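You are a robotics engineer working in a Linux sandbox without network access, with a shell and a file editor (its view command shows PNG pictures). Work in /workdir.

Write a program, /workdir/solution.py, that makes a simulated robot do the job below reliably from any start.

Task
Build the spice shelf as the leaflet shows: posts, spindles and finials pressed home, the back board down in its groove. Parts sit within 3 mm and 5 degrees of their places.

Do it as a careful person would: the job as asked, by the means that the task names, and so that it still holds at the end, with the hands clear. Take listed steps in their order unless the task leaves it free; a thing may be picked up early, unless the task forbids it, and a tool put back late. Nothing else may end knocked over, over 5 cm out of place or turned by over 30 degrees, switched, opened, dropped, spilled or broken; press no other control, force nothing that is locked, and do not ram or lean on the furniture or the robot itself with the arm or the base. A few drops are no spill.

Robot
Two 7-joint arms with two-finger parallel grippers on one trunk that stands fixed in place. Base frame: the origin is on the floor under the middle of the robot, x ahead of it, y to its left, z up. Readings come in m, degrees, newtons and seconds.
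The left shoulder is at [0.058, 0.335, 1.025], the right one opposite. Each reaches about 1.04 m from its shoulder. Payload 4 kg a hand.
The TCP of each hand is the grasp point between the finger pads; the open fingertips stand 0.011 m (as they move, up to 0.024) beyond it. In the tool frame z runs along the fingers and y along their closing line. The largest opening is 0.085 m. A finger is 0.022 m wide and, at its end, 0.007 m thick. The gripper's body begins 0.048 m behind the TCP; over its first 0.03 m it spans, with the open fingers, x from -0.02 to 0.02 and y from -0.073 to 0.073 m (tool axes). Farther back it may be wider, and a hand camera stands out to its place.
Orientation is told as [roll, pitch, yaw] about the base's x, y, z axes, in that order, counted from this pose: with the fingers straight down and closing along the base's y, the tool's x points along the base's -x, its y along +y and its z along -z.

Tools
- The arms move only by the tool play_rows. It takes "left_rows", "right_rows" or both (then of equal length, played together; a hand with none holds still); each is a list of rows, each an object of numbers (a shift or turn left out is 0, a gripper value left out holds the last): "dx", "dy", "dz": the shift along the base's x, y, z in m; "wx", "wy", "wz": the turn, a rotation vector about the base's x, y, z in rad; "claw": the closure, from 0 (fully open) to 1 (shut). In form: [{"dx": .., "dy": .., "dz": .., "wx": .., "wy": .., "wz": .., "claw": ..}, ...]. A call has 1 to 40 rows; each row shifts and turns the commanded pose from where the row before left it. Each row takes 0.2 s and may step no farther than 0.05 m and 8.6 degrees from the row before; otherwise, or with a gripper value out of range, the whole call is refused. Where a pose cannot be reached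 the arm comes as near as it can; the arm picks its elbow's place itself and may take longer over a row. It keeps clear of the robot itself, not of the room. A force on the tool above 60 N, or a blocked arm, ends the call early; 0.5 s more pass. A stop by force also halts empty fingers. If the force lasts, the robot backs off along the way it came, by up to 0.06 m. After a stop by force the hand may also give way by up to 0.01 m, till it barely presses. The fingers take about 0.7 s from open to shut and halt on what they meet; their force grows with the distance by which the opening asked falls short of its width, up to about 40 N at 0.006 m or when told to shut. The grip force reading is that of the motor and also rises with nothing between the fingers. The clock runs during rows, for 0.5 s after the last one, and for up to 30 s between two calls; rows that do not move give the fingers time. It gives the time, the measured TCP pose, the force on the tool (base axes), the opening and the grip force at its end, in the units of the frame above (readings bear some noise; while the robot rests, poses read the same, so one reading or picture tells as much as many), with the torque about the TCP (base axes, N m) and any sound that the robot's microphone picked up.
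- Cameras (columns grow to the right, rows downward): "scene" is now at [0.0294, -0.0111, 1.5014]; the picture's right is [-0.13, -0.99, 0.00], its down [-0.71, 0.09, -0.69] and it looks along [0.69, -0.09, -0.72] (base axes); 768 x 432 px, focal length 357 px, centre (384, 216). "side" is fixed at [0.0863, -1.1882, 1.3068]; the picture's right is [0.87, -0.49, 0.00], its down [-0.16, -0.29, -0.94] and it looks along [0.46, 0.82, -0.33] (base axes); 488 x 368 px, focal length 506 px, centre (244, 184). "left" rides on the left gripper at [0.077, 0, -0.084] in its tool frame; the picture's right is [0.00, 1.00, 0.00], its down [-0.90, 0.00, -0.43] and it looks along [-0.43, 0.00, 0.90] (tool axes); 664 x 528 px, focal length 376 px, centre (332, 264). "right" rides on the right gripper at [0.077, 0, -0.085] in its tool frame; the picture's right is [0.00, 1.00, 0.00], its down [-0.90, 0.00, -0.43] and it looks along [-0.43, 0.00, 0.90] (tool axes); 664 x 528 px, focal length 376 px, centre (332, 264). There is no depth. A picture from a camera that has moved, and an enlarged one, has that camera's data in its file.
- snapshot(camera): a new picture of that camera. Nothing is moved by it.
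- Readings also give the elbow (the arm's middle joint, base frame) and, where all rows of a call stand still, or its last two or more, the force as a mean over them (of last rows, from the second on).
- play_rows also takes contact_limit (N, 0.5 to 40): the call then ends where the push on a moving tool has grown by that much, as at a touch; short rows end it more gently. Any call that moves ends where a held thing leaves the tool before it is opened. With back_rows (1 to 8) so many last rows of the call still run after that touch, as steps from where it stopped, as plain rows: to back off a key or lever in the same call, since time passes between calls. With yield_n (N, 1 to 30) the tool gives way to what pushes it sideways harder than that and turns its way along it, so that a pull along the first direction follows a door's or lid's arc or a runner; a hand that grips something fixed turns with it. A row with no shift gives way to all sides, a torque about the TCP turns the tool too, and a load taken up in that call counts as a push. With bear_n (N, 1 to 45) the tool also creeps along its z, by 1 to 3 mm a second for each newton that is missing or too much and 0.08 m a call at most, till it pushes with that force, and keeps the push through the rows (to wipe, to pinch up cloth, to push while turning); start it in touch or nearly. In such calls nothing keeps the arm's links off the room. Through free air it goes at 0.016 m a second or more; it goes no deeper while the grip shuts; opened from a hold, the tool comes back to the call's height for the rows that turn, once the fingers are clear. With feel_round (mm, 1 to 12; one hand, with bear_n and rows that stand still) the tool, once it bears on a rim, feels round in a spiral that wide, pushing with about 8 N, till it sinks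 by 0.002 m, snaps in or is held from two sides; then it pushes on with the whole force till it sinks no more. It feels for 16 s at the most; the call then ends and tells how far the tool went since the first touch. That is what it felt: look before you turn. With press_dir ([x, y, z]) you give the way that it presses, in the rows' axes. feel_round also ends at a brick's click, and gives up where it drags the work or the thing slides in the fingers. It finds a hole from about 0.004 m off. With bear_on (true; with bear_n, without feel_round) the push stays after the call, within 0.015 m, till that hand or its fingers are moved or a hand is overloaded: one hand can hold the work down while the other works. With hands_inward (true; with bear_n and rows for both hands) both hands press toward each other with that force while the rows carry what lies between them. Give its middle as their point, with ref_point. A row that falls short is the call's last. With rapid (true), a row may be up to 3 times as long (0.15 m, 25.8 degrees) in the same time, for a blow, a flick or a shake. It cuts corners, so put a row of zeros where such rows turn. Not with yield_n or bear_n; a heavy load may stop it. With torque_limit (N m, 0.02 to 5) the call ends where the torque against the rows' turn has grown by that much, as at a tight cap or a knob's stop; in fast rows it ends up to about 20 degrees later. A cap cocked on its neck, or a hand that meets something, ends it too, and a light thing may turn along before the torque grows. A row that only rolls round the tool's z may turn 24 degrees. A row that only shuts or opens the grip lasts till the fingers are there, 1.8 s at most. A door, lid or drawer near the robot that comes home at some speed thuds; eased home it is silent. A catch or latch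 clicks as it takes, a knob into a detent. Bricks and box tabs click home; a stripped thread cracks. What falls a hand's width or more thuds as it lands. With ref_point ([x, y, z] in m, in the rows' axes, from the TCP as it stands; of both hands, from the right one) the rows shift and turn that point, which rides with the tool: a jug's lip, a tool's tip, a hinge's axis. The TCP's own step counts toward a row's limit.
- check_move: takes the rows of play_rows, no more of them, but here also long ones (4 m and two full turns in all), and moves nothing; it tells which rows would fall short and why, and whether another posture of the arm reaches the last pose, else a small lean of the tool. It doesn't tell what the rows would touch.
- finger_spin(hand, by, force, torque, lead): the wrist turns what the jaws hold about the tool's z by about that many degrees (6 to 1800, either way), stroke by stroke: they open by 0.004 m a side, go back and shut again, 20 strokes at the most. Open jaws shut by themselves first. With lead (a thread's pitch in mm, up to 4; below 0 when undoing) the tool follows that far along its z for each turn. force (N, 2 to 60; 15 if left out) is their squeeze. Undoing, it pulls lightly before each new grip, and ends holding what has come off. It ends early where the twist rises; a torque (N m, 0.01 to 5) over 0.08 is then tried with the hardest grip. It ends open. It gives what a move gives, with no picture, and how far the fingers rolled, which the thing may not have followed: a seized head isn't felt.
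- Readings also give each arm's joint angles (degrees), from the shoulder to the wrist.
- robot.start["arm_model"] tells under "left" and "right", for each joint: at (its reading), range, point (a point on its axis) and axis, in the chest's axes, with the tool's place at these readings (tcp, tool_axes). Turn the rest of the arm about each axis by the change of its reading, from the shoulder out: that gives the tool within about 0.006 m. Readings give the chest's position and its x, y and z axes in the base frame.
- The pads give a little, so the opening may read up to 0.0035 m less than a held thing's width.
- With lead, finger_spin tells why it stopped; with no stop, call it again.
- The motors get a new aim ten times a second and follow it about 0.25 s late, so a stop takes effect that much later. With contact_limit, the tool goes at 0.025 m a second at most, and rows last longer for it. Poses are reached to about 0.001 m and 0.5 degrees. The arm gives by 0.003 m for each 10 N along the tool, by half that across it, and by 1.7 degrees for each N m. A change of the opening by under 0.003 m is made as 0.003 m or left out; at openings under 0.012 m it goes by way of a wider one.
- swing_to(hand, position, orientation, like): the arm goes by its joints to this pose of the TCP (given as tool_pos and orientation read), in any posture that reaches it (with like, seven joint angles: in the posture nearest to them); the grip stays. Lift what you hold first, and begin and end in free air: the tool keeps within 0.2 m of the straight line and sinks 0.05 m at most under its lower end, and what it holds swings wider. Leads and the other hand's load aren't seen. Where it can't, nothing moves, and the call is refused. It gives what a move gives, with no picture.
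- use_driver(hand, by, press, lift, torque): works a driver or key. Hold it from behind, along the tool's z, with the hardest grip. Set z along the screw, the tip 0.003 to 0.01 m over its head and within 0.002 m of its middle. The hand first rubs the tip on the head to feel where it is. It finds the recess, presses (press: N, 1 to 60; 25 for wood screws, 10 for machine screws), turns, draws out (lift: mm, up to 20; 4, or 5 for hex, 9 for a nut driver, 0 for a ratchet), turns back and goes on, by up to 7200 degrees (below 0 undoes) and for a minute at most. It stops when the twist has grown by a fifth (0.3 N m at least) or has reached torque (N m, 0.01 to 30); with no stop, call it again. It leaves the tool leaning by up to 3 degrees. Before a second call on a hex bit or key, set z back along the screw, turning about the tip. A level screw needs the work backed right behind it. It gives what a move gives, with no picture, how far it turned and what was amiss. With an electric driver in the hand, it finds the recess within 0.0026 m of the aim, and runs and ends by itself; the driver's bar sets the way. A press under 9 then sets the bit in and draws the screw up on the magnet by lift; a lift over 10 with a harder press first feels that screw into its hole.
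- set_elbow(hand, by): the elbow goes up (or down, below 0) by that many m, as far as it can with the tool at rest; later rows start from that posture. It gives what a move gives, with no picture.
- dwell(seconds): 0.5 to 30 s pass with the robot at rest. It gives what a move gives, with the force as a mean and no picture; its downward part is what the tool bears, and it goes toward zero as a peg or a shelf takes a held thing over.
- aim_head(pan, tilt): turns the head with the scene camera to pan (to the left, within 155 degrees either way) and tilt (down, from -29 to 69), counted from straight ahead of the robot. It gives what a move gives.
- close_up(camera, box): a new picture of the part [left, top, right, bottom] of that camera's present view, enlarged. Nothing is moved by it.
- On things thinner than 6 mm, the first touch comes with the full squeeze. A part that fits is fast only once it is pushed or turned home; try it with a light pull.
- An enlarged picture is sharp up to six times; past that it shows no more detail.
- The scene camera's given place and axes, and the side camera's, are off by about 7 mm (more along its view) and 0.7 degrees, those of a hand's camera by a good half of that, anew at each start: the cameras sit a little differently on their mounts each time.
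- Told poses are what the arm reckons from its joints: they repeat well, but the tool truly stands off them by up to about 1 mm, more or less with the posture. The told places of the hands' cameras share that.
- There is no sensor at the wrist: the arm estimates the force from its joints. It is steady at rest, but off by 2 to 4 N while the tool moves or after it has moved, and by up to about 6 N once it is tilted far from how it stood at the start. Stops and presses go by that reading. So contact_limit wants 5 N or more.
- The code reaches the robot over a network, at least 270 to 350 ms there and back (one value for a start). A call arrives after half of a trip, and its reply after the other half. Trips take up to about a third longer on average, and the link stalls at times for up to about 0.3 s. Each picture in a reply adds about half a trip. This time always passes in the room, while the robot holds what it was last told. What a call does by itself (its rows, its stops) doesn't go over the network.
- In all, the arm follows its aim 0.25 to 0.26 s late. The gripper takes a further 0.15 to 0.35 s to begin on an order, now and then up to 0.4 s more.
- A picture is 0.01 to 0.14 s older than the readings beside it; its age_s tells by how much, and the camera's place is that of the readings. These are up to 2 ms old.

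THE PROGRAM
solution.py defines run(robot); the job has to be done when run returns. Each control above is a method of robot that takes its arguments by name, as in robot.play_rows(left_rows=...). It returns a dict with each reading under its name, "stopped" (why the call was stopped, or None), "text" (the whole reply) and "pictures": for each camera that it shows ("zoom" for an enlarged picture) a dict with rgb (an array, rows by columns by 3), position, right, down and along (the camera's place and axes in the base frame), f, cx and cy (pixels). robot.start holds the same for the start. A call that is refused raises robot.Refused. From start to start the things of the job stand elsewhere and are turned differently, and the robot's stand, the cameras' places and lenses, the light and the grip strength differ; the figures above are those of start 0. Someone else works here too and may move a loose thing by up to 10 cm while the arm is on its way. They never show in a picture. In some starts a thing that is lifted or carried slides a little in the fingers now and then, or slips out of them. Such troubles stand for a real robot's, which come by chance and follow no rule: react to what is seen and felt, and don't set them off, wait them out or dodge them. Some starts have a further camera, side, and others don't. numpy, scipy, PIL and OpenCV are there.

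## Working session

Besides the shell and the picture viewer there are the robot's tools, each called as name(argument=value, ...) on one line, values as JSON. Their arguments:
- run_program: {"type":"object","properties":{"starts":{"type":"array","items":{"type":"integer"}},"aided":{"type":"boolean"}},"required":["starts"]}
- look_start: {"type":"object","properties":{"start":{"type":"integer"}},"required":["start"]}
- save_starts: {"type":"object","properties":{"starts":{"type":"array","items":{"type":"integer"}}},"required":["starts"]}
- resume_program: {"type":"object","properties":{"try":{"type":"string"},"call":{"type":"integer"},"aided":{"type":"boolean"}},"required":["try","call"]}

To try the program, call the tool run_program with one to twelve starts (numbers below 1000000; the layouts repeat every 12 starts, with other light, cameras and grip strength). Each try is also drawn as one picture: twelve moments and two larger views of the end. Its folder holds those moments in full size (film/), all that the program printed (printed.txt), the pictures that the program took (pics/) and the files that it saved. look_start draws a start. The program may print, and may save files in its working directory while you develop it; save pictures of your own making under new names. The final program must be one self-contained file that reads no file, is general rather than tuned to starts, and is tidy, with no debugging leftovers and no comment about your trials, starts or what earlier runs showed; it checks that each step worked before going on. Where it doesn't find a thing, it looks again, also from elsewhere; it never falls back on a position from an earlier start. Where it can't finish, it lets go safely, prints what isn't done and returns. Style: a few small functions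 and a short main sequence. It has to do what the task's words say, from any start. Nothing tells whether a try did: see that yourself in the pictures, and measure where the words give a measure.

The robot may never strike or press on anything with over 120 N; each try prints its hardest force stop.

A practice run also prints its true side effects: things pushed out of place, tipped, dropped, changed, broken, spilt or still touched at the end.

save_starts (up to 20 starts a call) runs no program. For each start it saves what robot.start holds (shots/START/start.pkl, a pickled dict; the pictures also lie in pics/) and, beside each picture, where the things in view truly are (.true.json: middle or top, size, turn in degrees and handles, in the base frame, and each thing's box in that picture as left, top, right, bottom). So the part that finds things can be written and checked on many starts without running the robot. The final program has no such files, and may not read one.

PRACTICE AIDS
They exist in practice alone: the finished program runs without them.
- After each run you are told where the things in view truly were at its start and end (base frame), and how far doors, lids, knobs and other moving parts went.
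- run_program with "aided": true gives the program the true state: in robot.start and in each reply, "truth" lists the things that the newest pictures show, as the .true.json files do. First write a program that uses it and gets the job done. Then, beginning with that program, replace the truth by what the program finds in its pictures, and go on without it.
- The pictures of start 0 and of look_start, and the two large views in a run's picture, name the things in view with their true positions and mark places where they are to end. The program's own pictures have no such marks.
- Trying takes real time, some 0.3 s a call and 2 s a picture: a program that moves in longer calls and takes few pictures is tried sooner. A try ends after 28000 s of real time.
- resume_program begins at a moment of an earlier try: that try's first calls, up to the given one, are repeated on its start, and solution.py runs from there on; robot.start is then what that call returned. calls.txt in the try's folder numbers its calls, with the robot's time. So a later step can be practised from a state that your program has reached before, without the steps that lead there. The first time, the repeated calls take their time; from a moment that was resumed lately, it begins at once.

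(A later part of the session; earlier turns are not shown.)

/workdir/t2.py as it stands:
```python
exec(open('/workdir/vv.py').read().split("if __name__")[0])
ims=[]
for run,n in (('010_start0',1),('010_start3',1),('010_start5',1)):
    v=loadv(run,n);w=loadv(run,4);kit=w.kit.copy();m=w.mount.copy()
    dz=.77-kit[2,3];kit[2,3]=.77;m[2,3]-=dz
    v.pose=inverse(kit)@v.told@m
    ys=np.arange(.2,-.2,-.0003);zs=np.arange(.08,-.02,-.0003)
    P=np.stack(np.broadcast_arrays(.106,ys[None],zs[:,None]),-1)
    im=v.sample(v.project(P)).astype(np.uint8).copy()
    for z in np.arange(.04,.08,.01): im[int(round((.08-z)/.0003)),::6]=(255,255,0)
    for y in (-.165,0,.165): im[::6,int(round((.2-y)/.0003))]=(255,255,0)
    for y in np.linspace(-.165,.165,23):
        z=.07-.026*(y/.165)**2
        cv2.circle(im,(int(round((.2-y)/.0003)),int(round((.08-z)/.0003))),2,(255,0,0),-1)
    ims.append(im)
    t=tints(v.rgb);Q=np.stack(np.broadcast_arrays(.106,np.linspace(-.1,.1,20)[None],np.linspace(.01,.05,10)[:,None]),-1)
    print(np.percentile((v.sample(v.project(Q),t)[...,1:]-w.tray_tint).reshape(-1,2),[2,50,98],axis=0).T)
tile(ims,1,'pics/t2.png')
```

```bash
cd /workdir && cat src/e_plan.py src/f_bench.py
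```

```text
# ---------------------------------------------------------------- room, holds and ways

def room(poses, balls, parts):
    """For each pose, how near the balls that it carries come to the parts and the fixtures."""
    points = (balls[:, :3] @ poses[:, :3, :3].transpose(0, 2, 1) + poses[:, None, :3, 3]).astype(np.float32)
    least = np.full(len(poses), 0.05)
    for pose, boxes in [(np.eye(4), np.insert(FIXTURES, 4, -0.3, axis=1))] + [(p.pose, p.kind.boxes) for p in parts]:
        local = np.moveaxis(apply(inverse(pose).astype(np.float32), points), -1, 0)
        for box in boxes.astype(np.float32).reshape(-1, 3, 2):
            out = [np.maximum(low - axis, axis - high) for axis, (low, high) in zip(local, box)]
            distance = np.sqrt(sum(np.maximum(o, 0) ** 2 for o in out)) + np.minimum(np.max(out, 0), 0)
            least = np.minimum(least, (distance - balls[:, 3]).min(1))
    return least


class Holds:
    """Ways to hold a part: the tool's poses in the part's frame with a cost for each, the width
    of the grip and the opening before it. spins are the turns that leave the part as it was."""

    def __init__(self, rated, width, opening, spins=(0,), reach=REACH, lift=0.05):
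        self.poses, self.costs = np.array([pose for pose, _ in rated]), np.array([cost for _, cost in rated])
        self.width, self.opening, self.reach, self.lift = width, opening, reach, lift
        self.spins = np.array([frame(turn(spin * Z)) for spin in np.radians(spins)])


def pinch(point, along, closing, width, aside, inset):
    """The tool's pose that has a point on its pads, aside of their middle and inset from their tips."""
    R = np.stack([np.cross(closing, along), closing, along], 1)
    return frame(R, point - R @ (aside, 0, fingertip(width) - inset))


PAD_SPOTS = [(0, 0.012), (0, 0.008), (0, 0.005), (0.003, 0.008), (-0.003, 0.008),
             (0.005, 0.0055), (-0.005, 0.0055), (0.007, 0.0035), (-0.007, 0.0035)]


def side_holds(kind):
    width, rated = 2 * kind.radius, []
    for angle, flip, (rank, grip), (aside, inset) in itertools.product(
            np.radians(np.arange(0, 151, 10)), (1, -1), enumerate(kind.grips), PAD_SPOTS):
        along = -np.sin(angle) * X - np.cos(angle) * Z
        rated.append((pinch(grip * Z, along, flip * Y, width, aside, inset), 0.3 * rank + (0.006 / inset) ** 2))
    return Holds(rated, width, width + 0.011, range(0, 360, 10))


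def end_holds(kind):
    """Grips on both ends of a part; a finial is round enough to be gripped aslant, too."""
    rated = [(pinch(kind.length / 2 * Z, X, np.cos(angle) * Z + np.sin(angle) * Y, kind.length, aside, inset),
              1.5 + (0.006 / inset) ** 2)
             for angle in np.radians(np.arange(0, 360, 180 if kind.pin else 20)) for aside, inset in PAD_SPOTS]
    return Holds(rated, kind.length, min(kind.length + 0.011, OPEN), range(0, 360, 10))


def top_holds(kind):
    """The shut fingers' ends on the top of a part."""
    rated = [(pinch(kind.length * Z, -np.sin(angle) * X - np.cos(angle) * Z, Y, 0, 0, 0), (angle / 0.1) ** 2)
             for angle in np.radians([0, 5, 10, 15])]
    return Holds(rated, 0, 0, range(0, 360, 10))


def shove_holds(kind, point, toward):
    """The shut fingers behind a point of a lying part's outline, their ends a little lower than its axis."""
    rated = []
    for roll, lean, slant, aside in itertools.product(
            np.radians(np.arange(0, 360, 30)), np.radians([0, 20, -20, 40, -40]), (0, 0.2, -0.2), (0, 0.004, -0.004)):
        R = turn(roll * X) @ turn(lean * Y) @ turn(slant * Z) @ np.stack([-Z, Y, X], 1)
        behind = 0.002 + 0.011 * abs(toward @ R[:, :2]).sum()
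        tip = point + 0.003 * X - behind * toward + aside * np.cross(X, toward)
        rated.append((frame(R, tip - R[:, 2] * fingertip(0)), 100 * abs(aside) + abs(np.sin(2 * roll))))
    return Holds(rated, 0, 0)


def strip_grips(points, width, inset):
    """Grips across the rail or the back board, with the hand leaning along it."""
    return [(pinch(point, np.sin(angle) * Y - np.cos(angle) * Z, flip * X, width, 0, inset), (point[1] / 0.02) ** 2)
            for point in points for angle in np.radians(np.arange(-50, 51, 5)) for flip in (1, -1)]


RAIL_HOLDS = Holds(strip_grips([RAIL_THICKNESS / 2 * Z], 0.02, 0.009), 0.02, 0.034)
BOARD_HOLDS = Holds(strip_grips([np.array([0, y, 0.079]) for y in np.linspace(-0.04, 0.04, 9)], 0.008, 0.013),
                    0.008, 0.036, reach=FULL_REACH, lift=0)


def best_spins(arm, pose, holds, parts, wanted=True):
    """For each hold on a part at a pose, the cost of the easiest pose of the tool, and that pose."""
    tools = pose @ holds.spins[None] @ holds.poses[:, None]
    down, slant = -tools[..., 2, 2], abs(tools[..., 2, 1])
    costs = np.full(down.shape, np.inf)
    open_to = (down > 0.45) & (slant < 0.27) & np.reshape(wanted, (-1, 1))
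    raised = tools[open_to] + np.pad(holds.lift * Z[:, None], ((0, 1), (3, 0)))
    costs[open_to] = np.maximum(arm.strain(tools[open_to], holds.reach), arm.strain(raised, holds.reach))
    costs += 1.5 * (1 - down) + (slant / 0.2) ** 2
    open_to = np.isfinite(costs)
    if open_to.any():
        closed = hand_balls(holds.width)
        gap = room(tools[open_to], np.r_[hand_balls(holds.opening), closed[closed[:, 3] == 0]], parts)
        costs[open_to] += np.where(gap > 0.001, 0.0015 / np.maximum(gap, 0.001), np.inf)
    return costs.min(1), tools[np.arange(len(tools)), costs.argmin(1)]


class Plan:
    """The cheapest way for an arm to take a part to one of some goals; each goal has a cost of its own."""

    def __init__(self, arm, part, holds, goals, others):
        self.arm, self.part, self.holds, self.start, self.cost = arm, part, holds, part.pose, np.inf
        picking, picks = best_spins(arm, part.pose, holds, others)
        for goal, extra in goals if np.isfinite(picking).any() else []:
            placing, places = best_spins(arm, goal, holds, others, np.isfinite(picking))
            costs = holds.costs + picking + placing + extra
            if costs.min() < self.cost:
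                self.cost, self.goal = costs.min(), goal
                self.pick, self.place = picks[costs.argmin()], places[costs.argmin()]

    def placing(self):
        """The tool's pose that has the held part at its goal."""
        spun = self.place @ inverse(self.pick) @ self.start
        return frame(spun[:3, :3], self.goal[:3, 3]) @ inverse(self.arm.hold)


def cheapest(plans):
    plan = min(plans, key=lambda plan: plan.cost, default=None)
    return plan if plan and np.isfinite(plan.cost) else None


def way(arm, target, parts):
    """The lowest way to a target that keeps clear of things: straight up, across, straight down."""
    start, balls = arm.pose, arm.balls
    for height in np.arange(min(start[2, 3], target[2, 3]), 0.35, 0.01):
        up, over = (shifted(T, Z * max(height - T[2, 3], 0)) for T in (start, target))
        if room(np.array([arm.within_reach(T) for T in [up] + arm.line(up, over, 0.05)]), balls, parts).min() > 0.012:
            break
    return [arm.within_reach(T) for T in arm.line(start, up, 0.1) + arm.line(up, over, 0.18) + arm.line(over, target, 0.1)]

# ---------------------------------------------------------------- the bench

LOOKOUTS = [np.array([x, y, TRAY]) for x, y in ((-0.01, -0.3), (-0.19, -0.2), (-0.19, 0.1), (-0.01, 0), (-0.01, 0.3),
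                                                  (-0.19, 0.38), (-0.12, -0.48), (0.1, -0.2), (0.1, 0.2))]


class Bench:
    """The arms, and what is known of the parts."""

    def __init__(self, robot):
        kit = find_kit(robot)
        self.arms, self.busy = [Arm(robot, side, kit) for side in ("left", "right")], None
        self.lost_at, self.chance = LOOKOUTS[0], np.random.default_rng(0)
        self.rail, self.board = Part(RAIL, frame(p=RAIL_REST)), Part(BOARD, frame(p=BOARD_REST))
        self.parts = [self.rail, self.board] + [Part(SPINDLE, SPINDLE.standing(p)) for p in SPINDLE_RESTS]

    def prepare(self):
        for arm in self.arms:
            arm.swing(arm.rest)
        self.arms = [arm for arm in self.arms if np.linalg.norm(arm.shoulder[:2]) < 0.88]
        for arm in self.arms:
            self.use(arm)
            if not any(self.calibrate(arm, y) for y in (0.03, 0.07, -0.01)):
                raise Unfinished("the shelf's holes can't be made out")
        for kind in (POST, FINIAL):
            self.search(kind)
        for p in self.parts[9:]: print('FOUND', p.kind.name, mm(p.kind.middle(p.pose)), p.pose[:3,2].round(2)) #dev

    def others(self, part):
        return [other for other in self.parts if other is not part]

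    def loose(self, kind):
        return [part for part in self.parts if part.kind is kind and not part.built]

    def use(self, arm):
        """Sends the other arm aside."""
        if self.busy not in (None, arm):
            self.travel(self.busy, self.busy.rest)
        self.busy = arm

    def travel(self, arm, target):
        for _ in range(2):
            poses = way(arm, target, self.others(arm.load))
            if arm.play(poses + poses[-1:] * 2):
                return
            arm.rise()
        raise Unfinished("something is in the arm's way")

    def viewpoint(self, arm, point, distance):
        """The cost and the pose of the best look straight down on a point."""
        poses = np.array([sighting(point, leaning(arm.bearing(point) + swing, tilt), distance)
                          for tilt in (25, 32, 40, 48) for swing in (0, -30, 30, -60, 60)])
        costs = arm.strain(poses) + 0.1 * np.arange(len(poses))
        costs[room(poses, hand_balls(OPEN), self.parts) < 0.012] = np.inf
        return costs.min(), poses[costs.argmin()]

    def look_down(self, point, distance=0.3):
        """A picture from over a point, or None if neither hand gets there."""
        costs = [self.viewpoint(arm, point, distance)[0] + 1.5 * (arm is not self.busy)
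                 + 3 * np.linalg.norm(point - arm.shoulder) for arm in self.arms]
        if not np.isfinite(min(costs)):
            return None
        arm = self.arms[int(np.argmin(costs))]
        self.use(arm)
        self.travel(arm, self.viewpoint(arm, point, distance)[1])
        if arm.width < 0.08:
            arm.grip(OPEN)
        return arm.look()

    def calibrate(self, arm, aside):
        """Finds the kit and the camera's mount exactly, from the shelf's holes seen from three sides."""
        point, sightings, arm.mount = np.array([-0.045, aside * arm.sign, 0]), [], np.eye(4)
        for swing, tilt, distance in ((0, 22, 0.27), (75, 25, 0.21), (-75, 25, 0.21)):
            self.travel(arm, sighting(point, leaning(arm.bearing(point) + swing, tilt), distance))
            view = arm.look()
            if not sightings:
                arm.kit = arm.kit @ match_holes(view)
                view.pose = inverse(arm.kit) @ view.told
                tray = grid((-0.095, -0.15), (-0.07, 0.15), TRAY, 0.003)
                arm.tray_tint = np.median(view.sample(view.project(tray), tints(view.rgb))[view.shows(tray)], 0)
            sightings.append((view, *find_holes(view, HOLES, HOLE_RADII, 0.014)))
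            if len(sightings[-1][1]) < 3:
                return False
            arm.adjust(sightings)
        views, camera = [view for view, _, _ in sightings], CAMERA @ shifted(arm.mount, -Z * arm.mount[2, 3])
        pads = [(view, PAD_CORNER * (1, side, 1), find_pad(views, camera, side)) for side in (1, -1)]
        miss = arm.adjust(sightings, pads)
        for other in self.arms[self.arms.index(arm) + 1:]:
            other.kit = arm.kit
        return miss < 2.5

    def follow(self, motion, view):
        """Takes account of the kit having slid on the table."""
        motion = frame(turn(rotvec(motion[:3, :3]) * Z), motion[:3, 3] * (1, 1, 0))
        print('  follow', mm(motion[:2, 3]), np.degrees(rotvec(motion[:3, :3]))[2].round(2)) #dev
        view.pose = inverse(motion) @ view.pose
        for arm in self.arms:
            arm.kit = arm.kit @ motion

    def register(self, view):
        """Follows the kit by the open holes of the shelf, or by those of the rail once that is on."""
        holes, radii = (apply(self.rail.pose, RAIL_HOLES), RAIL_RADII) if self.rail.built else (HOLES, HOLE_RADII)
        filled = [part.pose[1, 3] for part in self.parts if part.built and (part.kind is POST or not self.rail.built)]
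        free = np.array([all(abs(y - other) > 0.01 for other in filled) for y in HOLE_Y])
        for search in (0.01, 0.018):
            seen, pixels = find_holes(view, holes[free], radii[free], search)
            print('  holes', len(seen)) #dev
            if len(seen):
                return self.follow(fit_holes(view, seen, pixels, [0.003, 0.003, 0.0007, 0, 0, 0.003]), view)

    def evidence(self, view, kind, sought=None):
        evidence = Evidence(view, kind)
        for part in self.others(sought):
            if part.kind is kind or part.built:
                evidence.blank(part)
        return evidence

    def missing(self, kind):
        return sum(part.kind is kind for part in self.parts) < kind.count

    def search(self, kind):
        """Looks over the bench, beginning where a part was last lost, till all of a kind are accounted for."""
        for point in [self.lost_at] + sorted(LOOKOUTS, key=lambda point: np.linalg.norm(point - self.lost_at)):
            if not self.missing(kind):
                break
            if view := self.look_down(point):
                self.register(view)
                for each in filter(self.missing, (POST, SPINDLE, FINIAL)):
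                    self.parts += detect(self.evidence(view, each))
                    for p in self.loose(each): truth_of(self.busy, p) #dev

    def forget(self, part, near):
        self.parts.remove(part)
        self.lost_at = near * (1, 1, 0)

    def locate(self, part, view):
        """Updates a part's pose from a picture; False if that doesn't show it there."""
        evidence = self.evidence(view, part.kind, part)
        if found := evidence.accepts(pose := fitted(evidence, part.pose)):
            part.pose = pose
        truth_of(self.busy, part, found) #dev
        return found

    def staging(self, part, seat):
        """Free places on the tray where a part can be laid, each with the cost of building it in from there."""
        kind, others = part.kind, self.others(part)
        spots = np.array([frame(p=p) for p in grid((-0.1, -0.37), (0.11, 0.38), TRAY + 0.045, 0.01).reshape(-1, 3)])
        ring = np.array([np.r_[r * heading(a) - 0.039 * Z, 0] for a in range(0, 360, 15) for r in (0.01, 0.02, 0.03, 0.04)])
        free = spots[room(spots, ring, others) > 0.0055][:, :3, 3] - 0.045 * Z
        goals = []
        for arm in self.arms:
            spot = min(free, key=lambda p: abs(np.linalg.norm(p - arm.shoulder) - 0.65) + 0.3 * abs(p[1] - part.pose[1, 3]))
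            for swing in range(-90, 91, 30):
                laid = Part(kind, kind.lying(spot, arm.bearing(spot) + 180 + swing))
                if laid.level:
                    goals.append((laid.pose, Plan(arm, laid, side_holds(kind), [(seat, 0)], others).cost))
        return [goal for goal in goals if np.isfinite(goal[1])]

    def direct(self, part, holds, seat):
        return cheapest(Plan(arm, part, holds, [(seat, 0.5 * (arm is not self.busy))], self.others(part))
                        for arm in self.arms)

    def plan(self, part, seat):
        """How to build a part in, or else how to lay it on the tray so that this can be done."""
        plan = self.direct(part, side_holds(part.kind), seat)
        if plan and plan.cost < 8 and part.level:
            return plan
        goals = [(pose, cost + 1) for pose, cost in self.staging(part, seat)]
        plans = [Plan(arm, part, holds(part.kind), goals, self.others(part))
                 for arm in self.arms for holds in (side_holds, end_holds)]
        return cheapest(plans + [plan] * bool(plan and part.level)) or plan

    def plan_shove(self, part):
        """How to push a part that is hemmed in toward a place where it can be gripped, or failing that, anywhere."""
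        kind, others, plans = part.kind, self.others(part), []
        shoves = [(0 * Z, Z, None), (kind.length * Z, -Z, None)]
        shoves += [((kind.centre + lever) * Z - kind.radius * toward, toward, -1.5 * lever or None)
                   for toward in (Y, -Y) for lever in (0, 0.3 * kind.length, -0.3 * kind.length)[:3 if kind.pin else 1]]
        for (point, toward, pivot), distance in itertools.product(shoves, (0.006, 0.012, 0.025, 0.045)):
            shift = unit(part.pose[:3, :3] @ toward * (1, 1, 0)) * distance
            goal = shifted(part.pose, shift)
            if pivot:
                fixed = apply(part.pose, (kind.centre + pivot) * Z)
                arm = (apply(part.pose, point) - fixed) * (1, 1, 0)
                goal = pivoted(part.pose, np.cross(arm, shift) / (arm @ arm), fixed)
            if room(np.linspace(part.pose, goal, 8), kind.core, others).min() > -0.002:
                cost = min(best_spins(arm, goal, holds(kind), others)[0].min()
                           for arm in self.arms for holds in (side_holds, end_holds))
                cost = min(cost, 30 - 200 * distance) + 4 * self.chance.random()
                plans += [Plan(arm, part, shove_holds(kind, point, toward), [(goal, cost)], others) for arm in self.arms]
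        return cheapest(plans)

    def approach(self, plan):
        """Brings the hand over a part and gives a picture from there."""
        showplan(plan) #dev
        self.use(plan.arm)
        plan.arm.grip(plan.holds.opening)
        self.travel(plan.arm, shifted(plan.pick, 0.05 * Z))
        return plan.arm.look()
```

```bash
cd /workdir && cat src/g_steps.py src/h_main.py src/dev.py inject.py
```

```text
# ---------------------------------------------------------------- taking and leaving

def close_in(bench, plan):
    """Brings the hand over a part and sees just where that is, from above if need be; False if it is gone."""
    part = plan.part
    view = bench.approach(plan)
    if part.built:
        bench.register(view)
    if bench.locate(part, view):
        return True
    view = bench.look_down(part.middle, 0.24)
    if view and bench.locate(part, view):
        return bool(bench.approach(plan))
    bench.forget(part, part.middle)
    return False


def take(plan):
    """Grips a part where it has last been seen; False if it has moved off or isn't in the fingers."""
    arm, part = plan.arm, plan.part
    shift, upright = part.middle - part.kind.middle(plan.start), isinstance(part.kind, Turned) and part.pose[2, 2] > 0.9
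    tool = shifted(plan.pick, shift) if upright else part.pose @ inverse(plan.start) @ plan.pick
    print('  shift', mm(shift), np.degrees(rotvec(tool[:3, :3] @ plan.pick[:3, :3].T)).round(1)) #dev
    if np.linalg.norm(shift) > 0.005 or part.pose[:3, 2] @ plan.start[:3, 2] < 0.98:
        return False
    arm.move(arm.within_reach(shifted(tool, 0.03 * Z)), speed=0.1)
    if arm.move(tool, contact_limit=10):
        arm.grip(0)
        if abs(arm.width - plan.holds.width) < 0.003:
            planned, seen = inverse(plan.pick) @ plan.start, inverse(arm.pose) @ part.pose
            arm.load, arm.picked = part, arm.pose
            arm.hold = shifted(planned, (part.kind.middle(seen) - part.kind.middle(planned)) * (1, 0, 1))
            print('  took', round(arm.width * 1e3, 1), mm(arm.hold[:3, 3])) #dev
            return True
    arm.grip(plan.holds.opening)
    arm.rise()
    return False


def let_go(arm):
    arm.load = None
    arm.grip(min(arm.width + 0.012, OPEN))
    arm.rise()


def lay(bench, arm, tool):
    """Sets the held part down with the tool at a pose."""
    bench.travel(arm, shifted(tool, 0.025 * Z))
    arm.move(tool, contact_limit=6)
    let_go(arm)


def put_back(bench, arm):
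    lay(bench, arm, arm.picked)


def drag(bench, plan):
    """Draws a part along under the fingers' ends; sideways it rolls, and so goes half as far as they do."""
    arm, axis, shift = plan.arm, plan.start[:3, 2], (plan.goal - plan.start)[:3, 3]
    arm.move(shifted(plan.pick, 0.012 * Z), speed=0.07)
    arm.probe(-0.018 * Z, 5)
    pressing = shifted(arm.aim, -0.003 * Z)
    arm.move(pressing, arm.within_reach(shifted(pressing, (2 * shift - axis * (axis @ shift)) * (1, 1, 0))), speed=0.02)
    arm.rise()
    bench.forget(plan.part, plan.goal[:3, 3])


def leave_built(plan):
    plan.part.built, plan.part.pose = True, plan.goal
    let_go(plan.arm)


# ---------------------------------------------------------------- posts, spindles and finials

def overlook(bench, plan):
    """A pose over a part's place, as far back as it takes for the camera to see that past the fingers."""
    tool = plan.placing()
    for back in np.arange(0.015, 0.09, 0.005):
        pose = shifted(tool, 0.025 * Z - back * unit(tool[:3, 0] * (1, 1, 0)))
        seen = apply(inverse(pose @ CAMERA), plan.goal[:3, 3] + plan.part.kind.pin * Z)
        if seen[1] < -0.1 * seen[2]:
            break
    while room(plan.arm.within_reach(pose)[None], plan.arm.balls, bench.others(plan.part)) < 0.012:
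        pose = shifted(pose, 0.005 * Z)
    return pose


def enter(bench, plan, radius):
    """Brings the held part into its hole or onto its pin, feeling round if need be; True if it is there."""
    arm = plan.arm
    arm.look() #dev
    bench.travel(arm, overlook(bench, plan))
    bench.register(arm.look())
    note(arm) #dev
    tool, arm.heard = plan.placing(), ""
    bench.travel(arm, shifted(tool, 0.017 * Z))
    arm.move(shifted(tool, -0.008 * Z), contact_limit=7)
    print('  touch', mm(arm.pose[:3, 3] - tool[:3, 3])) #dev

    def inside():
        return arm.snapped or arm.pose[2, 3] < tool[2, 3] + 0.004

    if not inside():
        arm.push(7, tool[2, 3] + 0.004)
    return inside() or arm.feel(10, radius) or inside()


def tamp(bench, part):
    """Presses a part home from above with the shut fingers, if it is seen in its place; True if it is home."""
    seat, plan = part.pose, bench.direct(part, top_holds(part.kind), part.pose)
    if plan is None:
        raise Unfinished(f"a {part.kind.name} can't be pressed home")
    if not close_in(bench, plan):
        return False
    arm, top, part.built = plan.arm, plan.pick[2, 3], False
    if np.linalg.norm((part.pose - seat)[:3, 3]) < 0.005:
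        arm.heard = ""
        arm.move(shifted(plan.pick, 0.012 * Z), speed=0.07)
        arm.move(shifted(plan.pick, -0.006 * Z), contact_limit=7)
        print('  tamp', mm(arm.pose[:3, 3] - plan.pick[:3, 3])) #dev
        part.pose, part.built = seat, arm.push(35, top - 0.003) or abs(arm.pose[2, 3] - top) < 0.002
        print('  tamped', mm(arm.pose[:3, 3] - plan.pick[:3, 3]), arm.snapped) #dev
        arm.rise()
    return part.built


def press(bench, plan):
    """Presses the held part home, and from above if it slides in the fingers; True if it is home."""
    inside = any(enter(bench, plan, radius) for radius in (4, 8))
    snapped = plan.arm.push(30 if inside else 20, plan.placing()[2, 3] - 0.0025)
    print('  pressed', mm((plan.arm.pose - plan.placing())[:3, 3]), snapped) #dev
    if not (inside or snapped):
        put_back(bench, plan.arm)
        return False
    leave_built(plan)
    return snapped or tamp(bench, plan.part)


def choose(bench, kind, seat):
    """The plan for the nearest loose part of a kind that can be gripped, the front row first."""
    bench.search(kind)
    parts = sorted(bench.loose(kind), key=lambda part: abs(part.middle[1] - seat[1, 3]) + part.middle[0] / 2)
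    for part in parts:
        if plan := bench.plan(part, seat) or bench.plan_shove(part):
            return plan
    raise Unfinished(f"no {kind.name} can be {'gripped' if parts else 'found'}")


def fit_turned(bench, kind, point):
    """Finds a post, spindle or finial and presses it home at a point."""
    seat = kind.standing(point)
    for _ in range(15):
        plan = choose(bench, kind, seat)
        try:
            if not close_in(bench, plan):
                continue
            if plan.holds.width == 0:
                drag(bench, plan)
            elif not take(plan):
                continue
            elif plan.goal is not seat:
                lay(bench, plan.arm, plan.placing())
                plan.part.pose = plan.goal
            elif press(bench, plan):
                return
        except Dropped:
            bench.forget(plan.part, plan.arm.pose[:3, 3])
            let_go(plan.arm)
    raise Unfinished(f"a {kind.name} won't go in")


# ---------------------------------------------------------------- the rail

def locate_rail(view, pose, slack):
    holes, pixels = find_holes(view, apply(pose, RAIL_HOLES), RAIL_RADII, 0.012)
    print('  rail holes', len(holes)) #dev
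    return fit_holes(view, holes, pixels, slack) @ pose if len(holes) > 1 else pose


def fit_rail(bench):
    rail = bench.rail
    for _ in range(4):
        plan = bench.direct(rail, RAIL_HOLDS, frame(p=RAIL_HOME))
        arm = plan.arm
        bench.use(arm)
        view = bench.look_down(np.array([-0.02, 0, 0.03]), 0.25)
        bench.follow(Evidence(view, SPINDLE_ROW).refine(np.eye(4)), view)
        rail.pose = locate_rail(bench.approach(plan), rail.pose, [0.01, 0.01, 0.0007, 0, 0, 0.03])
        if not take(plan):
            continue
        bench.travel(arm, shifted(plan.placing(), 0.035 * Z))
        seen = locate_rail(arm.look(), arm.held, [0.001, 0.005, 0.003, 0.02, 0, 0.002])
        note(arm) #dev
        print('  in hand', mm((seen - arm.held)[:3, 3]), np.degrees(rotvec(seen[:3, :3])).round(2)) #dev
        tool, arm.heard = plan.placing(), ""
        arm.move(shifted(tool, 0.027 * Z), speed=0.05)
        arm.move(shifted(tool, -0.01 * Z), contact_limit=7)
        print('  touch', mm(arm.pose[:3, 3] - tool[:3, 3])) #dev
        if arm.pose[2, 3] > tool[2, 3] + 0.004:
            arm.feel(10, 3)
        arm.push(15, tool[2, 3] - 0.003)
        print('  pressed', mm(arm.pose[:3, 3] - tool[:3, 3]), arm.snapped) #dev
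        if arm.pose[2, 3] < tool[2, 3] + 0.002:
            return leave_built(plan)
        put_back(bench, arm)
    raise Unfinished("the rail won't go on")


# ---------------------------------------------------------------- the back board

FREE_LEAN = np.radians(4.25)


def take_board(bench):
    """Lifts the back board out of its slot. Where it stands at the end of the arms' reach, it is
    leaned toward the robot as little as will do."""
    board = bench.board
    view = bench.look_down(np.array([0.03, 0, 0.03]))
    bench.register(view)
    evidence = Evidence(view, BOARD)
    standing = evidence.refine(board.pose)
    print('  board', mm(standing[:3, 3]), np.degrees(rotvec(standing[:3, :3])).round(2)) #dev
    if not evidence.accepts(standing):
        raise Unfinished("the back board can't be found")

    for lean in np.radians([0, 3] + list(np.arange(5, 11, 0.25))):
        free = pivoted(standing, -min(lean, FREE_LEAN) * Y, standing[:3, 3] + 0.01 * Z)
        board.pose = pivoted(free, -max(lean - FREE_LEAN, 0) * Y, apply(free, 0.075 * Z))
        if plan := bench.direct(board, BOARD_HOLDS, frame(p=BOARD_HOME)):
            break
    else:
        raise Unfinished("the back board is out of reach")
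    print('  lean', np.degrees(lean)) #dev
    bench.approach(plan)
    if take(plan):
        if plan.arm.pull(0.026 * free[:3, 2], 12):
            return plan
        let_go(plan.arm)
    board.pose = standing
    return None


def slot_board(bench, arm):
    """Feels the held board into the groove, one corner first; True if it went down all the way."""
    flat = frame(p=(0.02, 0, 0)) @ inverse(arm.hold)
    bench.travel(arm, shifted(flat, 0.015 * Z))
    arm.probe(-0.03 * Z, 10)
    print('  flat', mm(arm.pose[:3, 3] - flat[:3, 3])) #dev
    arm.hold = inverse(arm.pose) @ shifted(arm.held, -Z * arm.held[2, 3])
    corner = np.array([0.0335, 0.165, 0])

    def tipped(shift, lean, pitch):
        pose = pivoted(frame(p=BOARD_HOME * (1, 1, 0)), np.radians([-pitch, -lean, 0]), corner)
        return shifted(pose, shift) @ inverse(arm.hold)

    arm.move(shifted(arm.pose, 0.012 * Z), tipped((0.003, -0.012, 0.008), 6, 2.5), speed=0.05)
    arm.look() #dev
    note(arm) #dev
    arm.move(tipped((0.003, -0.012, -0.003), 6, 2.5), tipped((-0.004, -0.012, -0.0035), 6, 2.5),
             tipped((-0.002, -0.012, -0.004), 6, 2.5), speed=0.01, loaded=True)
    arm.probe(0.027 * Y, 7)
    dy = (arm.aim - tipped((0, 0, 0), 6, 2.5))[1, 3]
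    print('  wall', mm(dy)) #dev
    arm.look() #dev
    arm.move(*(tipped((-0.002, dy + 0.001, -0.004), 6, pitch) for pitch in np.linspace(2.5, 0, 8)),
             *(tipped((0, dy, -0.004), lean, 0) for lean in (4, 2, 0)), speed=0.01, loaded=True)
    arm.probe(-0.02 * Z, 12)
    print('  depth', mm(arm.held[:3, 3]), np.degrees(rotvec(arm.held[:3, :3])).round(2)) #dev
    arm.look() #dev
    return arm.held[2, 3] < 0.002 - GROOVE_DEPTH and abs(arm.held[1, 3]) < 0.005


def fit_board(bench):
    plan = take_board(bench) or take_board(bench)
    if not (plan and any(slot_board(bench, plan.arm) for _ in range(3))):
        raise Unfinished("the back board won't go into its groove")
    leave_built(plan)


# ---------------------------------------------------------------- the job

STEPS = ([("the corner posts", fit_turned, POST, hole) for hole in POST.sockets]
         + [("the spindles", fit_turned, SPINDLE, hole) for hole in HOLES[1:8]]
         + [("the rail", fit_rail)]
         + [("the finials", fit_turned, FINIAL, pin) for pin in FINIAL.sockets]
         + [("the back board", fit_board)])


def clear_hands(bench):
    """Sets down whatever is still held, and takes the hands away."""
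    arm = bench.busy
    if arm and arm.load is bench.board:
        arm.probe(-0.15 * Z, 6)
        let_go(arm)
    elif arm and arm.load:
        put_back(bench, arm)
    bench.use(None)


def run(robot):
    bench, steps = None, list(STEPS)
    try:
        bench = Bench(robot)
        bench.prepare()
        while steps:
            _, step, *arguments = steps[0]
            step(bench, *arguments)
            steps.pop(0)
        print("The shelf is built.")
    except (Unfinished, Dropped, robot.Refused) as trouble:
        print(f"Stopped: {trouble}. Not done: {', '.join(dict.fromkeys(step[0] for step in steps))}.")
    if bench:
        with contextlib.suppress(Unfinished, Dropped, robot.Refused):
            clear_hands(bench)


import sys, os, pickle, time
np.set_printoptions(precision=4,suppress=True,linewidth=170)
_run='runs' in os.getcwd()
_out=open('log.txt','w') if _run else sys.stdout
def print(*a,**k):
    __import__('builtins').print(*a,**k,file=_out,flush=True)
def mm(v): return np.round(np.array(v)*1000,1)
def show(a,tag=''):
    r=a.reading
    extra=[l for l in r['text'].split('\n') if not l.startswith(('left_','right_','chest','head','clock','left joints','right joints'))]
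    print(tag,a.side[0],'t',r['clock'],'p',mm(a.pose[:3,3]),'off',mm(a.pose[:3,3]-a.aim[:3,3]),np.degrees(rotvec(a.pose[:3,:3]@a.aim[:3,:3].T)).round(1),'F',a.force.round(1),'w',round(a.width*1000,1),'q',a.read('joint angles').round().astype(int),*extra)
_n=[0]
def record(a,v,reply):
    _n[0]+=1
    d=dict(v.__dict__);d['rgb']=d['rgb'].astype(np.uint8)
    T=a.truth=reply.get('truth') or []
    os.makedirs('v',exist_ok=True);pickle.dump((d,a.side,a.kit,a.mount,a.pose,a.width,T),open('v/%03d.pkl'%_n[0],'wb'))
    near=[t for t in T if any(k in t['name'] for k in('post','finial','spindle','rail','back')) and np.linalg.norm(np.array(t['centre'])-a.base_pose[:3,3])<.07]
    print('    view',_n[0],*['| %s %s tilt %s'%(t['name'].split()[-1],mm(apply(inverse(a.kit),t['centre'])).round().astype(int),t['tilt']) for t in near])
def desc(T):
    z=T[:3,2];x=T[:3,0];return 'p%s tilt %.0f az %.0f cam az %.0f z %.1f'%(mm(T[:3,3]).round().astype(int),np.degrees(np.arccos(np.clip(-z[2],-1,1))),np.degrees(np.arctan2(z[1],z[0])),np.degrees(np.arctan2(x[1],x[0])),x[2])
def showplan(p):
    k=p.part.kind
    print('PLAN',k.name,p.arm.side,'direct' if p.goal[2,2]>.9 else 'DRAG' if p.holds.width==0 else 'relay','w%.0f'%(p.holds.width*1e3),'cost %.1f'%p.cost,'part',mm(p.part.middle).round(),p.part.pose[:3,2].round(2),'\n   pick',desc(p.pick),'| place',desc(p.place),'| hold',mm((inverse(p.pick)@p.part.pose)[:3,3]))
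def note(a):
    pickle.dump(dict(hold=a.hold,kind=a.load.kind.name),open('v/%03d.note'%_n[0],'wb'))
    k=a.load.kind;c=apply(a.kit@a.held,Z*np.ptp(k.solids[...,2])/2)
    t=min((t for t in a.truth if k.name in t['name']),key=lambda t:np.linalg.norm(c-t['centre']),default=None)
    if t: print('  inhand',_n[0],mm((t['centre']-c)@a.base_pose[:3,:3]).round().astype(int),'tilt',t['tilt'])
def truth_of(a,p,found=None):
    k=p.kind;c=apply(p.pose,Z*k.length/2)
    T=[t for t in getattr(a,'truth',[]) if k.name in t['name']]
    if not T: return
    t=min(T,key=lambda t:np.linalg.norm(apply(inverse(a.kit),t['centre'])-c));e=c-apply(inverse(a.kit),t['centre'])
    dt=np.degrees(np.arccos(np.clip(p.pose[2,2],-1,1)))-t['tilt']
    if found is False or abs(e).max()>.0025 or abs(dt)>8: print('  SEEN',_n[0],k.name,found,mm(c).round(),'err',mm(e).round(),round(dt))

# practice only: lets go of carried parts at random, to exercise the recovery
_rng=np.random.default_rng(None)
_P=[0.5]
_travel=Bench.travel
def _drop(self,arm,target):
    poses=way(arm,target,self.others(arm.load))
    k=int(_rng.integers(max(1,len(poses)//3),len(poses)+1))
    path=[arm.base_aim]+[arm.kit@T for T in poses[:k]][:38]
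    rows=[dict(zip(("dx","dy","dz","wx","wy","wz"),np.r_[b[:3,3]-a[:3,3],rotvec(b[:3,:3]@a[:3,:3].T)].tolist())) for a,b in zip(path,path[1:])]
    rows[max(0,len(rows)-3)]['claw']=float(max(0,1-(arm.width+.012)/OPEN))
    kind=arm.load.kind.name
    arm.reading=arm.robot.play_rows(**{arm.side+'_rows':rows+[{},{}]});arm.base_aim=arm.base_pose
    print('INJECT',kind,mm(arm.held[:3,3]).round())
    arm.grip(0)
def _travel2(self,arm,target):
    if arm.load and isinstance(arm.load.kind,Turned) and np.linalg.norm((target-arm.pose)[:3,3])>.07 and _rng.random()<_P[0]:
        _drop(self,arm,target)
    _travel(self,arm,target)
Bench.travel=_travel2
_P[0]=.33
_N=[0]
_drop0=_drop
def _drop(self,arm,target):
    if _N[0]<5:
        _N[0]+=1;_drop0(self,arm,target)
STEPS=STEPS[:-1]
```

```bash
cd /workdir && cat ed.py lg.sh && cat exp10.py && ls runs | tail -20 && cat tcov.py && cat /tmp/t2.py
```

```text
def sub(p,*pairs):
    p='/workdir/src/'+p;s=open(p).read()
    for a,b in zip(pairs[::2],pairs[1::2]):
        if isinstance(a,tuple):
            i=s.index(a[0]);j=s.index(a[1],i) if a[1] else len(s);s=s[:i]+b+s[j:]
        else:
            assert a in s,(p,a);s=s.replace(a,b)
    open(p,'w').write(s)
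#!/bin/bash
# compact log; $2 = first line, $3 = last
grep -v -e '^      ' -e '^    grip' -e '^    view' -e swing -e '^kit' -e FOUND -e inhand -e '^   pick' $1/log.txt | awk '(!/adjust/) && (!/^    play/ || (/stopped|reach|DROP|pop|thud|crack/ && !/as much as was asked/))' | python3 -c "
import sys,re
out=[]
for l in sys.stdin:
    l=re.sub(r'; the commanded pose.*|\((right|left) hand\)| q \[[^]]*\]| off \[[^]]*\] \[[^]]*\]|the (left|right) tool went since the first touch:|stopped in row \d+ :','',l.strip())
    l=re.sub(r'(\d)\.(?=[ \]])',r'\1',l);l=re.sub(r'\[ +','[',re.sub(r' +',' ',l)).replace(' ]',']')
    n=[abs(float(x)) for x in re.findall(r'-?\d+\.?\d*',l)]
    if l.startswith('shift') and max(n)<2.5 or l.startswith('follow') and max(n)<1.5 or l.startswith('holes') and n[0]>0 or l.startswith('took') or l.startswith('touch') and max(n)<3: continue
    if l.startswith('pressed') and 'True' in l: l='SNAP'
    l=re.sub(r'^PLAN (\w)\w*( board)? (\w)\w* (\w+) w\d+ cost (\S+) part',r'\n\1\3 \4 \5',l).replace(' [0 0 1]','').replace('direct ','').replace('it sank and bears again, or is held from two sides','sank')
    l=re.sub(r'play DROPPED . (t \S+ p \[[^]]*\]).*?(left the tool)?$',r'DROP \1 \2',l)
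    out.append(l[:200])
L=';'.join(out).replace(';\n','\n').split('\n')
a=sys.argv[1:];print('\n'.join(L[int(a[0]) if a else 0:int(a[1]) if len(a)>1 else None]))
" $2 $3

def truth_near(arm,kind,c):
    arm.look()
    T=[apply(inverse(arm.kit),t['centre']) for t in arm.truth if kind.name in t['name']]
    return min(T,key=lambda t:np.linalg.norm(t-c)) if T else c*np.nan
def rolltest(bench,arm,part,name,across,depth,travel,lead,speed,height=None):
    k=part.kind
    v=bench.look_down(part.middle,.24);arm=bench.busy
    if not bench.locate(part,v):
        bench.forget(part,part.middle);bench.search(k);part=min(bench.loose(k),key=lambda p:abs(p.pose[2,2])+np.linalg.norm(p.middle-part.middle))
    c=part.middle;d=part.pose[:3,1]*np.sign(travel);az=np.degrees(np.arctan2(d[1],d[0]))+(0 if across else 90)
    R=min((leaning(az+s,0) for s in(0,180)),key=lambda R:arm.strain(frame(R,c+.03*Z)[None])[0])
    arm=bench.busy;arm.grip(0);a0=part.pose[:3,2].copy()
    if height is None:
        T=frame(R,c-d*lead+(k.radius+.024)*Z)
        bench.travel(arm,shifted(T,.012*Z));arm.probe(-.018*Z,5);z0=arm.pose[2,3]-T[2,3]
        P=shifted(arm.aim,-depth*Z);arm.move(P,shifted(P,d*abs(travel)),speed=speed,loaded=True)
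    else:
        T=frame(R,c-d*(k.radius+.013)+(height+.024)*Z);z0=0
        bench.travel(arm,shifted(T,.03*Z));arm.move(T,contact_limit=7);arm.move(shifted(T,d*(abs(travel)+.003)),speed=speed)
    F=arm.force;z1=arm.pose[2,3]-T[2,3]
    arm.move(shifted(arm.pose,.06*Z),speed=.05)
    part.pose=shifted(part.pose,d*abs(travel)/2)
    v=bench.look_down(part.middle,.24)
    if not bench.locate(part,v):
        bench.forget(part,part.middle);bench.search(k);part=min(bench.loose(k),key=lambda p:abs(p.pose[2,2])+np.linalg.norm(p.middle-part.middle))
    print('RESULT',k.name,name,'at',mm(c).round(),'moved',mm((part.middle-c)@d),'axial',mm((part.middle-c)@a0),'turn',np.degrees(np.cross(a0,part.pose[:3,2])[2]).round(),'z',mm(z0),mm(z1),'F',F.round(1))
    return part
def run(robot):
    bench=Bench(robot);bench.prepare()
    for kind,spot in((SPINDLE,np.array([-.1,.27,0])),(POST,np.array([-.1,-.36,0]))):
        part=min(bench.loose(kind),key=lambda p:np.linalg.norm(p.middle-spot))
        for _ in range(4):
            plan=cheapest(Plan(arm,part,side_holds(kind),[(kind.lying(spot,a),0) for a in (90,270,70,250)],bench.others(part)) for arm in bench.arms)
            if plan and close_in(bench,plan) and take(plan):
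                lay(bench,plan.arm,plan.placing());part.pose=plan.goal;break
        else: continue
        s=np.sign(part.pose[0,1])
        for name,args in (('across d2',(True,.002,.024,.005,.02)),('across d4',(True,.004,-.024,.005,.02)),('along d2',(False,.002,.016,.003,.02)),('across d1 slow',(True,.001,-.024,.005,.008)),
                          ('push',(True,0,.012,0,.01,-.003)),('push hi',(False,0,-.012,0,.01,.003))):
            args=list(args);args[2]*=np.sign(part.pose[0,1])
            try: part=rolltest(bench,plan.arm,part,name,*args)
            except Exception as e: print('RESULT fail',name,repr(e))
015_start3
015_start7
016_start123
016_start126
016_start127
016_start131
017_start200
017_start201
017_start202
017_start203
017_start204
017_start205
017_start206
017_start207
017_start208
017_start209
017_start210
017_start211
018_start0
018_start6
exec(open('/workdir/tl.py').read())
P_=__import__('builtins').print
def stage(i,kind,rng):
    b=fakebench(i)
    steps=[(POST,HOLES[k]) for k in (8,0)]+[(SPINDLE,h) for h in HOLES[1:8]]+[(FINIAL,HOLES[k]+.057*Z) for k in (8,0)]
    n=rng.choice([k for k,s in enumerate(steps) if s[0] is kind])
    for k,h in steps[:n]:
        p=min(b.loose(k),key=lambda p:abs(p.middle[1]));p.built=True;p.pose=k.standing(h)
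    if kind is FINIAL: b.rail.pose=frame(p=RAIL_HOME);b.rail.built=True
    return b,min(b.loose(kind),key=lambda p:abs(p.middle[1])),kind.standing(steps[n][1])
def free(b,part,T):
    k=part.kind;r=k.radii-.0003
    return room(T[None],np.c_[np.zeros((len(r),2)),k.stations+k.centre,r],b.others(part))[0]>-.0005
def stray(b,part,rng):
    k=part.kind;ylim={POST:(-.38,.22),SPINDLE:(-.17,.38),FINIAL:(-.35,.22)}[k]
    while True:
        az=rng.uniform(0,360);p=np.array([rng.normal(-.045,.045),rng.uniform(*ylim),0])
        T=k.lying(p,az)
        if abs(T[2,2])>.5 or not free(b,part,T): continue
        if rng.random()<.6 and abs(T[2,2])<.01:
            d=np.cross(Z,heading(az))*rng.choice([-1,1])
            for _ in range(rng.integers(5,60)):
                for w in (0,2,-2):
                    U=k.lying(p+.001*d,az+w)
                    if k.middle(U)[2]<k.middle(T)[2]+.0005 and abs(U[2,2])<.01 and free(b,part,U): T=U;p=p+.001*d;az+=w;break
                else: break
        return T
def one(a):
    seed,kn=a;rng=np.random.default_rng(seed);i=[0,1,6,8,5,7,2,3][seed%8];kind=KINDS[kn]
    b,part,seat=stage(i,kind,rng);part.pose=stray(b,part,rng)
    b.parts=[p for p in b.parts];t0=time.time()
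    r=TEST(b,part,seat)
    return seed,i,r,mm(part.middle).round().astype(int),round(np.degrees(np.arctan2(part.pose[1,2],part.pose[0,2])))%180,round(part.pose[2,2],1),time.time()-t0
def TEST(b,part,seat):
    if b.direct([part],side_holds(part.kind),seat): return 'direct'
    goals=b.staging(part,seat)
    if not goals: return 'nostage'
    for name,h in (('side',side_holds),('end',end_holds)):
        if cheapest(Plan(arm,part,h(part.kind),goals,b.others(part)) for arm in b.arms): return name
    return 'none'
if __name__=='__main__':
    if len(sys.argv)>3: exec(open(sys.argv[3]).read())
    from multiprocessing import Pool
    import collections
    with Pool(2) as p: R=p.map(one,[(s,sys.argv[1]) for s in range(int(sys.argv[2]))])
    P_(sys.argv[1],dict(collections.Counter(r[2] for r in R)),'time',np.mean([r[-1] for r in R]).round(1),np.max([r[-1] for r in R]).round(1))
    P_('; '.join('%d L%d %s az%d%s'%(r[0],r[1],r[3],r[4],' s%.1f'%r[5] if r[5] else '') for r in R if r[2] in('none','nostage')))
def graspable(b,part,hs):
    for name,h in hs:
        H=h(part.kind)
        if min(best_spins(arm,part.pose,H,b.others(part))[0].min() for arm in b.arms)<np.inf: return name
    return 'none'
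def TEST(b,part,seat):
    T0=part.pose
    for k in range(4):
        if graspable(b,part,(('side',side_holds),('end',end_holds)))!='none': return 'ok%d'%k
        p=b.plan_shove(part)
        if not p: break
        if k==0 and os.environ.get('V'): P_(mm(part.middle).round(),part.pose[:2,2].round(1),'->',mm(part.kind.middle(p.goal)-part.middle)[:2].round(),p.goal[:2,2].round(1),desc(p.pick),round(p.cost,1))
        part.pose=p.goal
    part.pose=T0
    return 'none'
```

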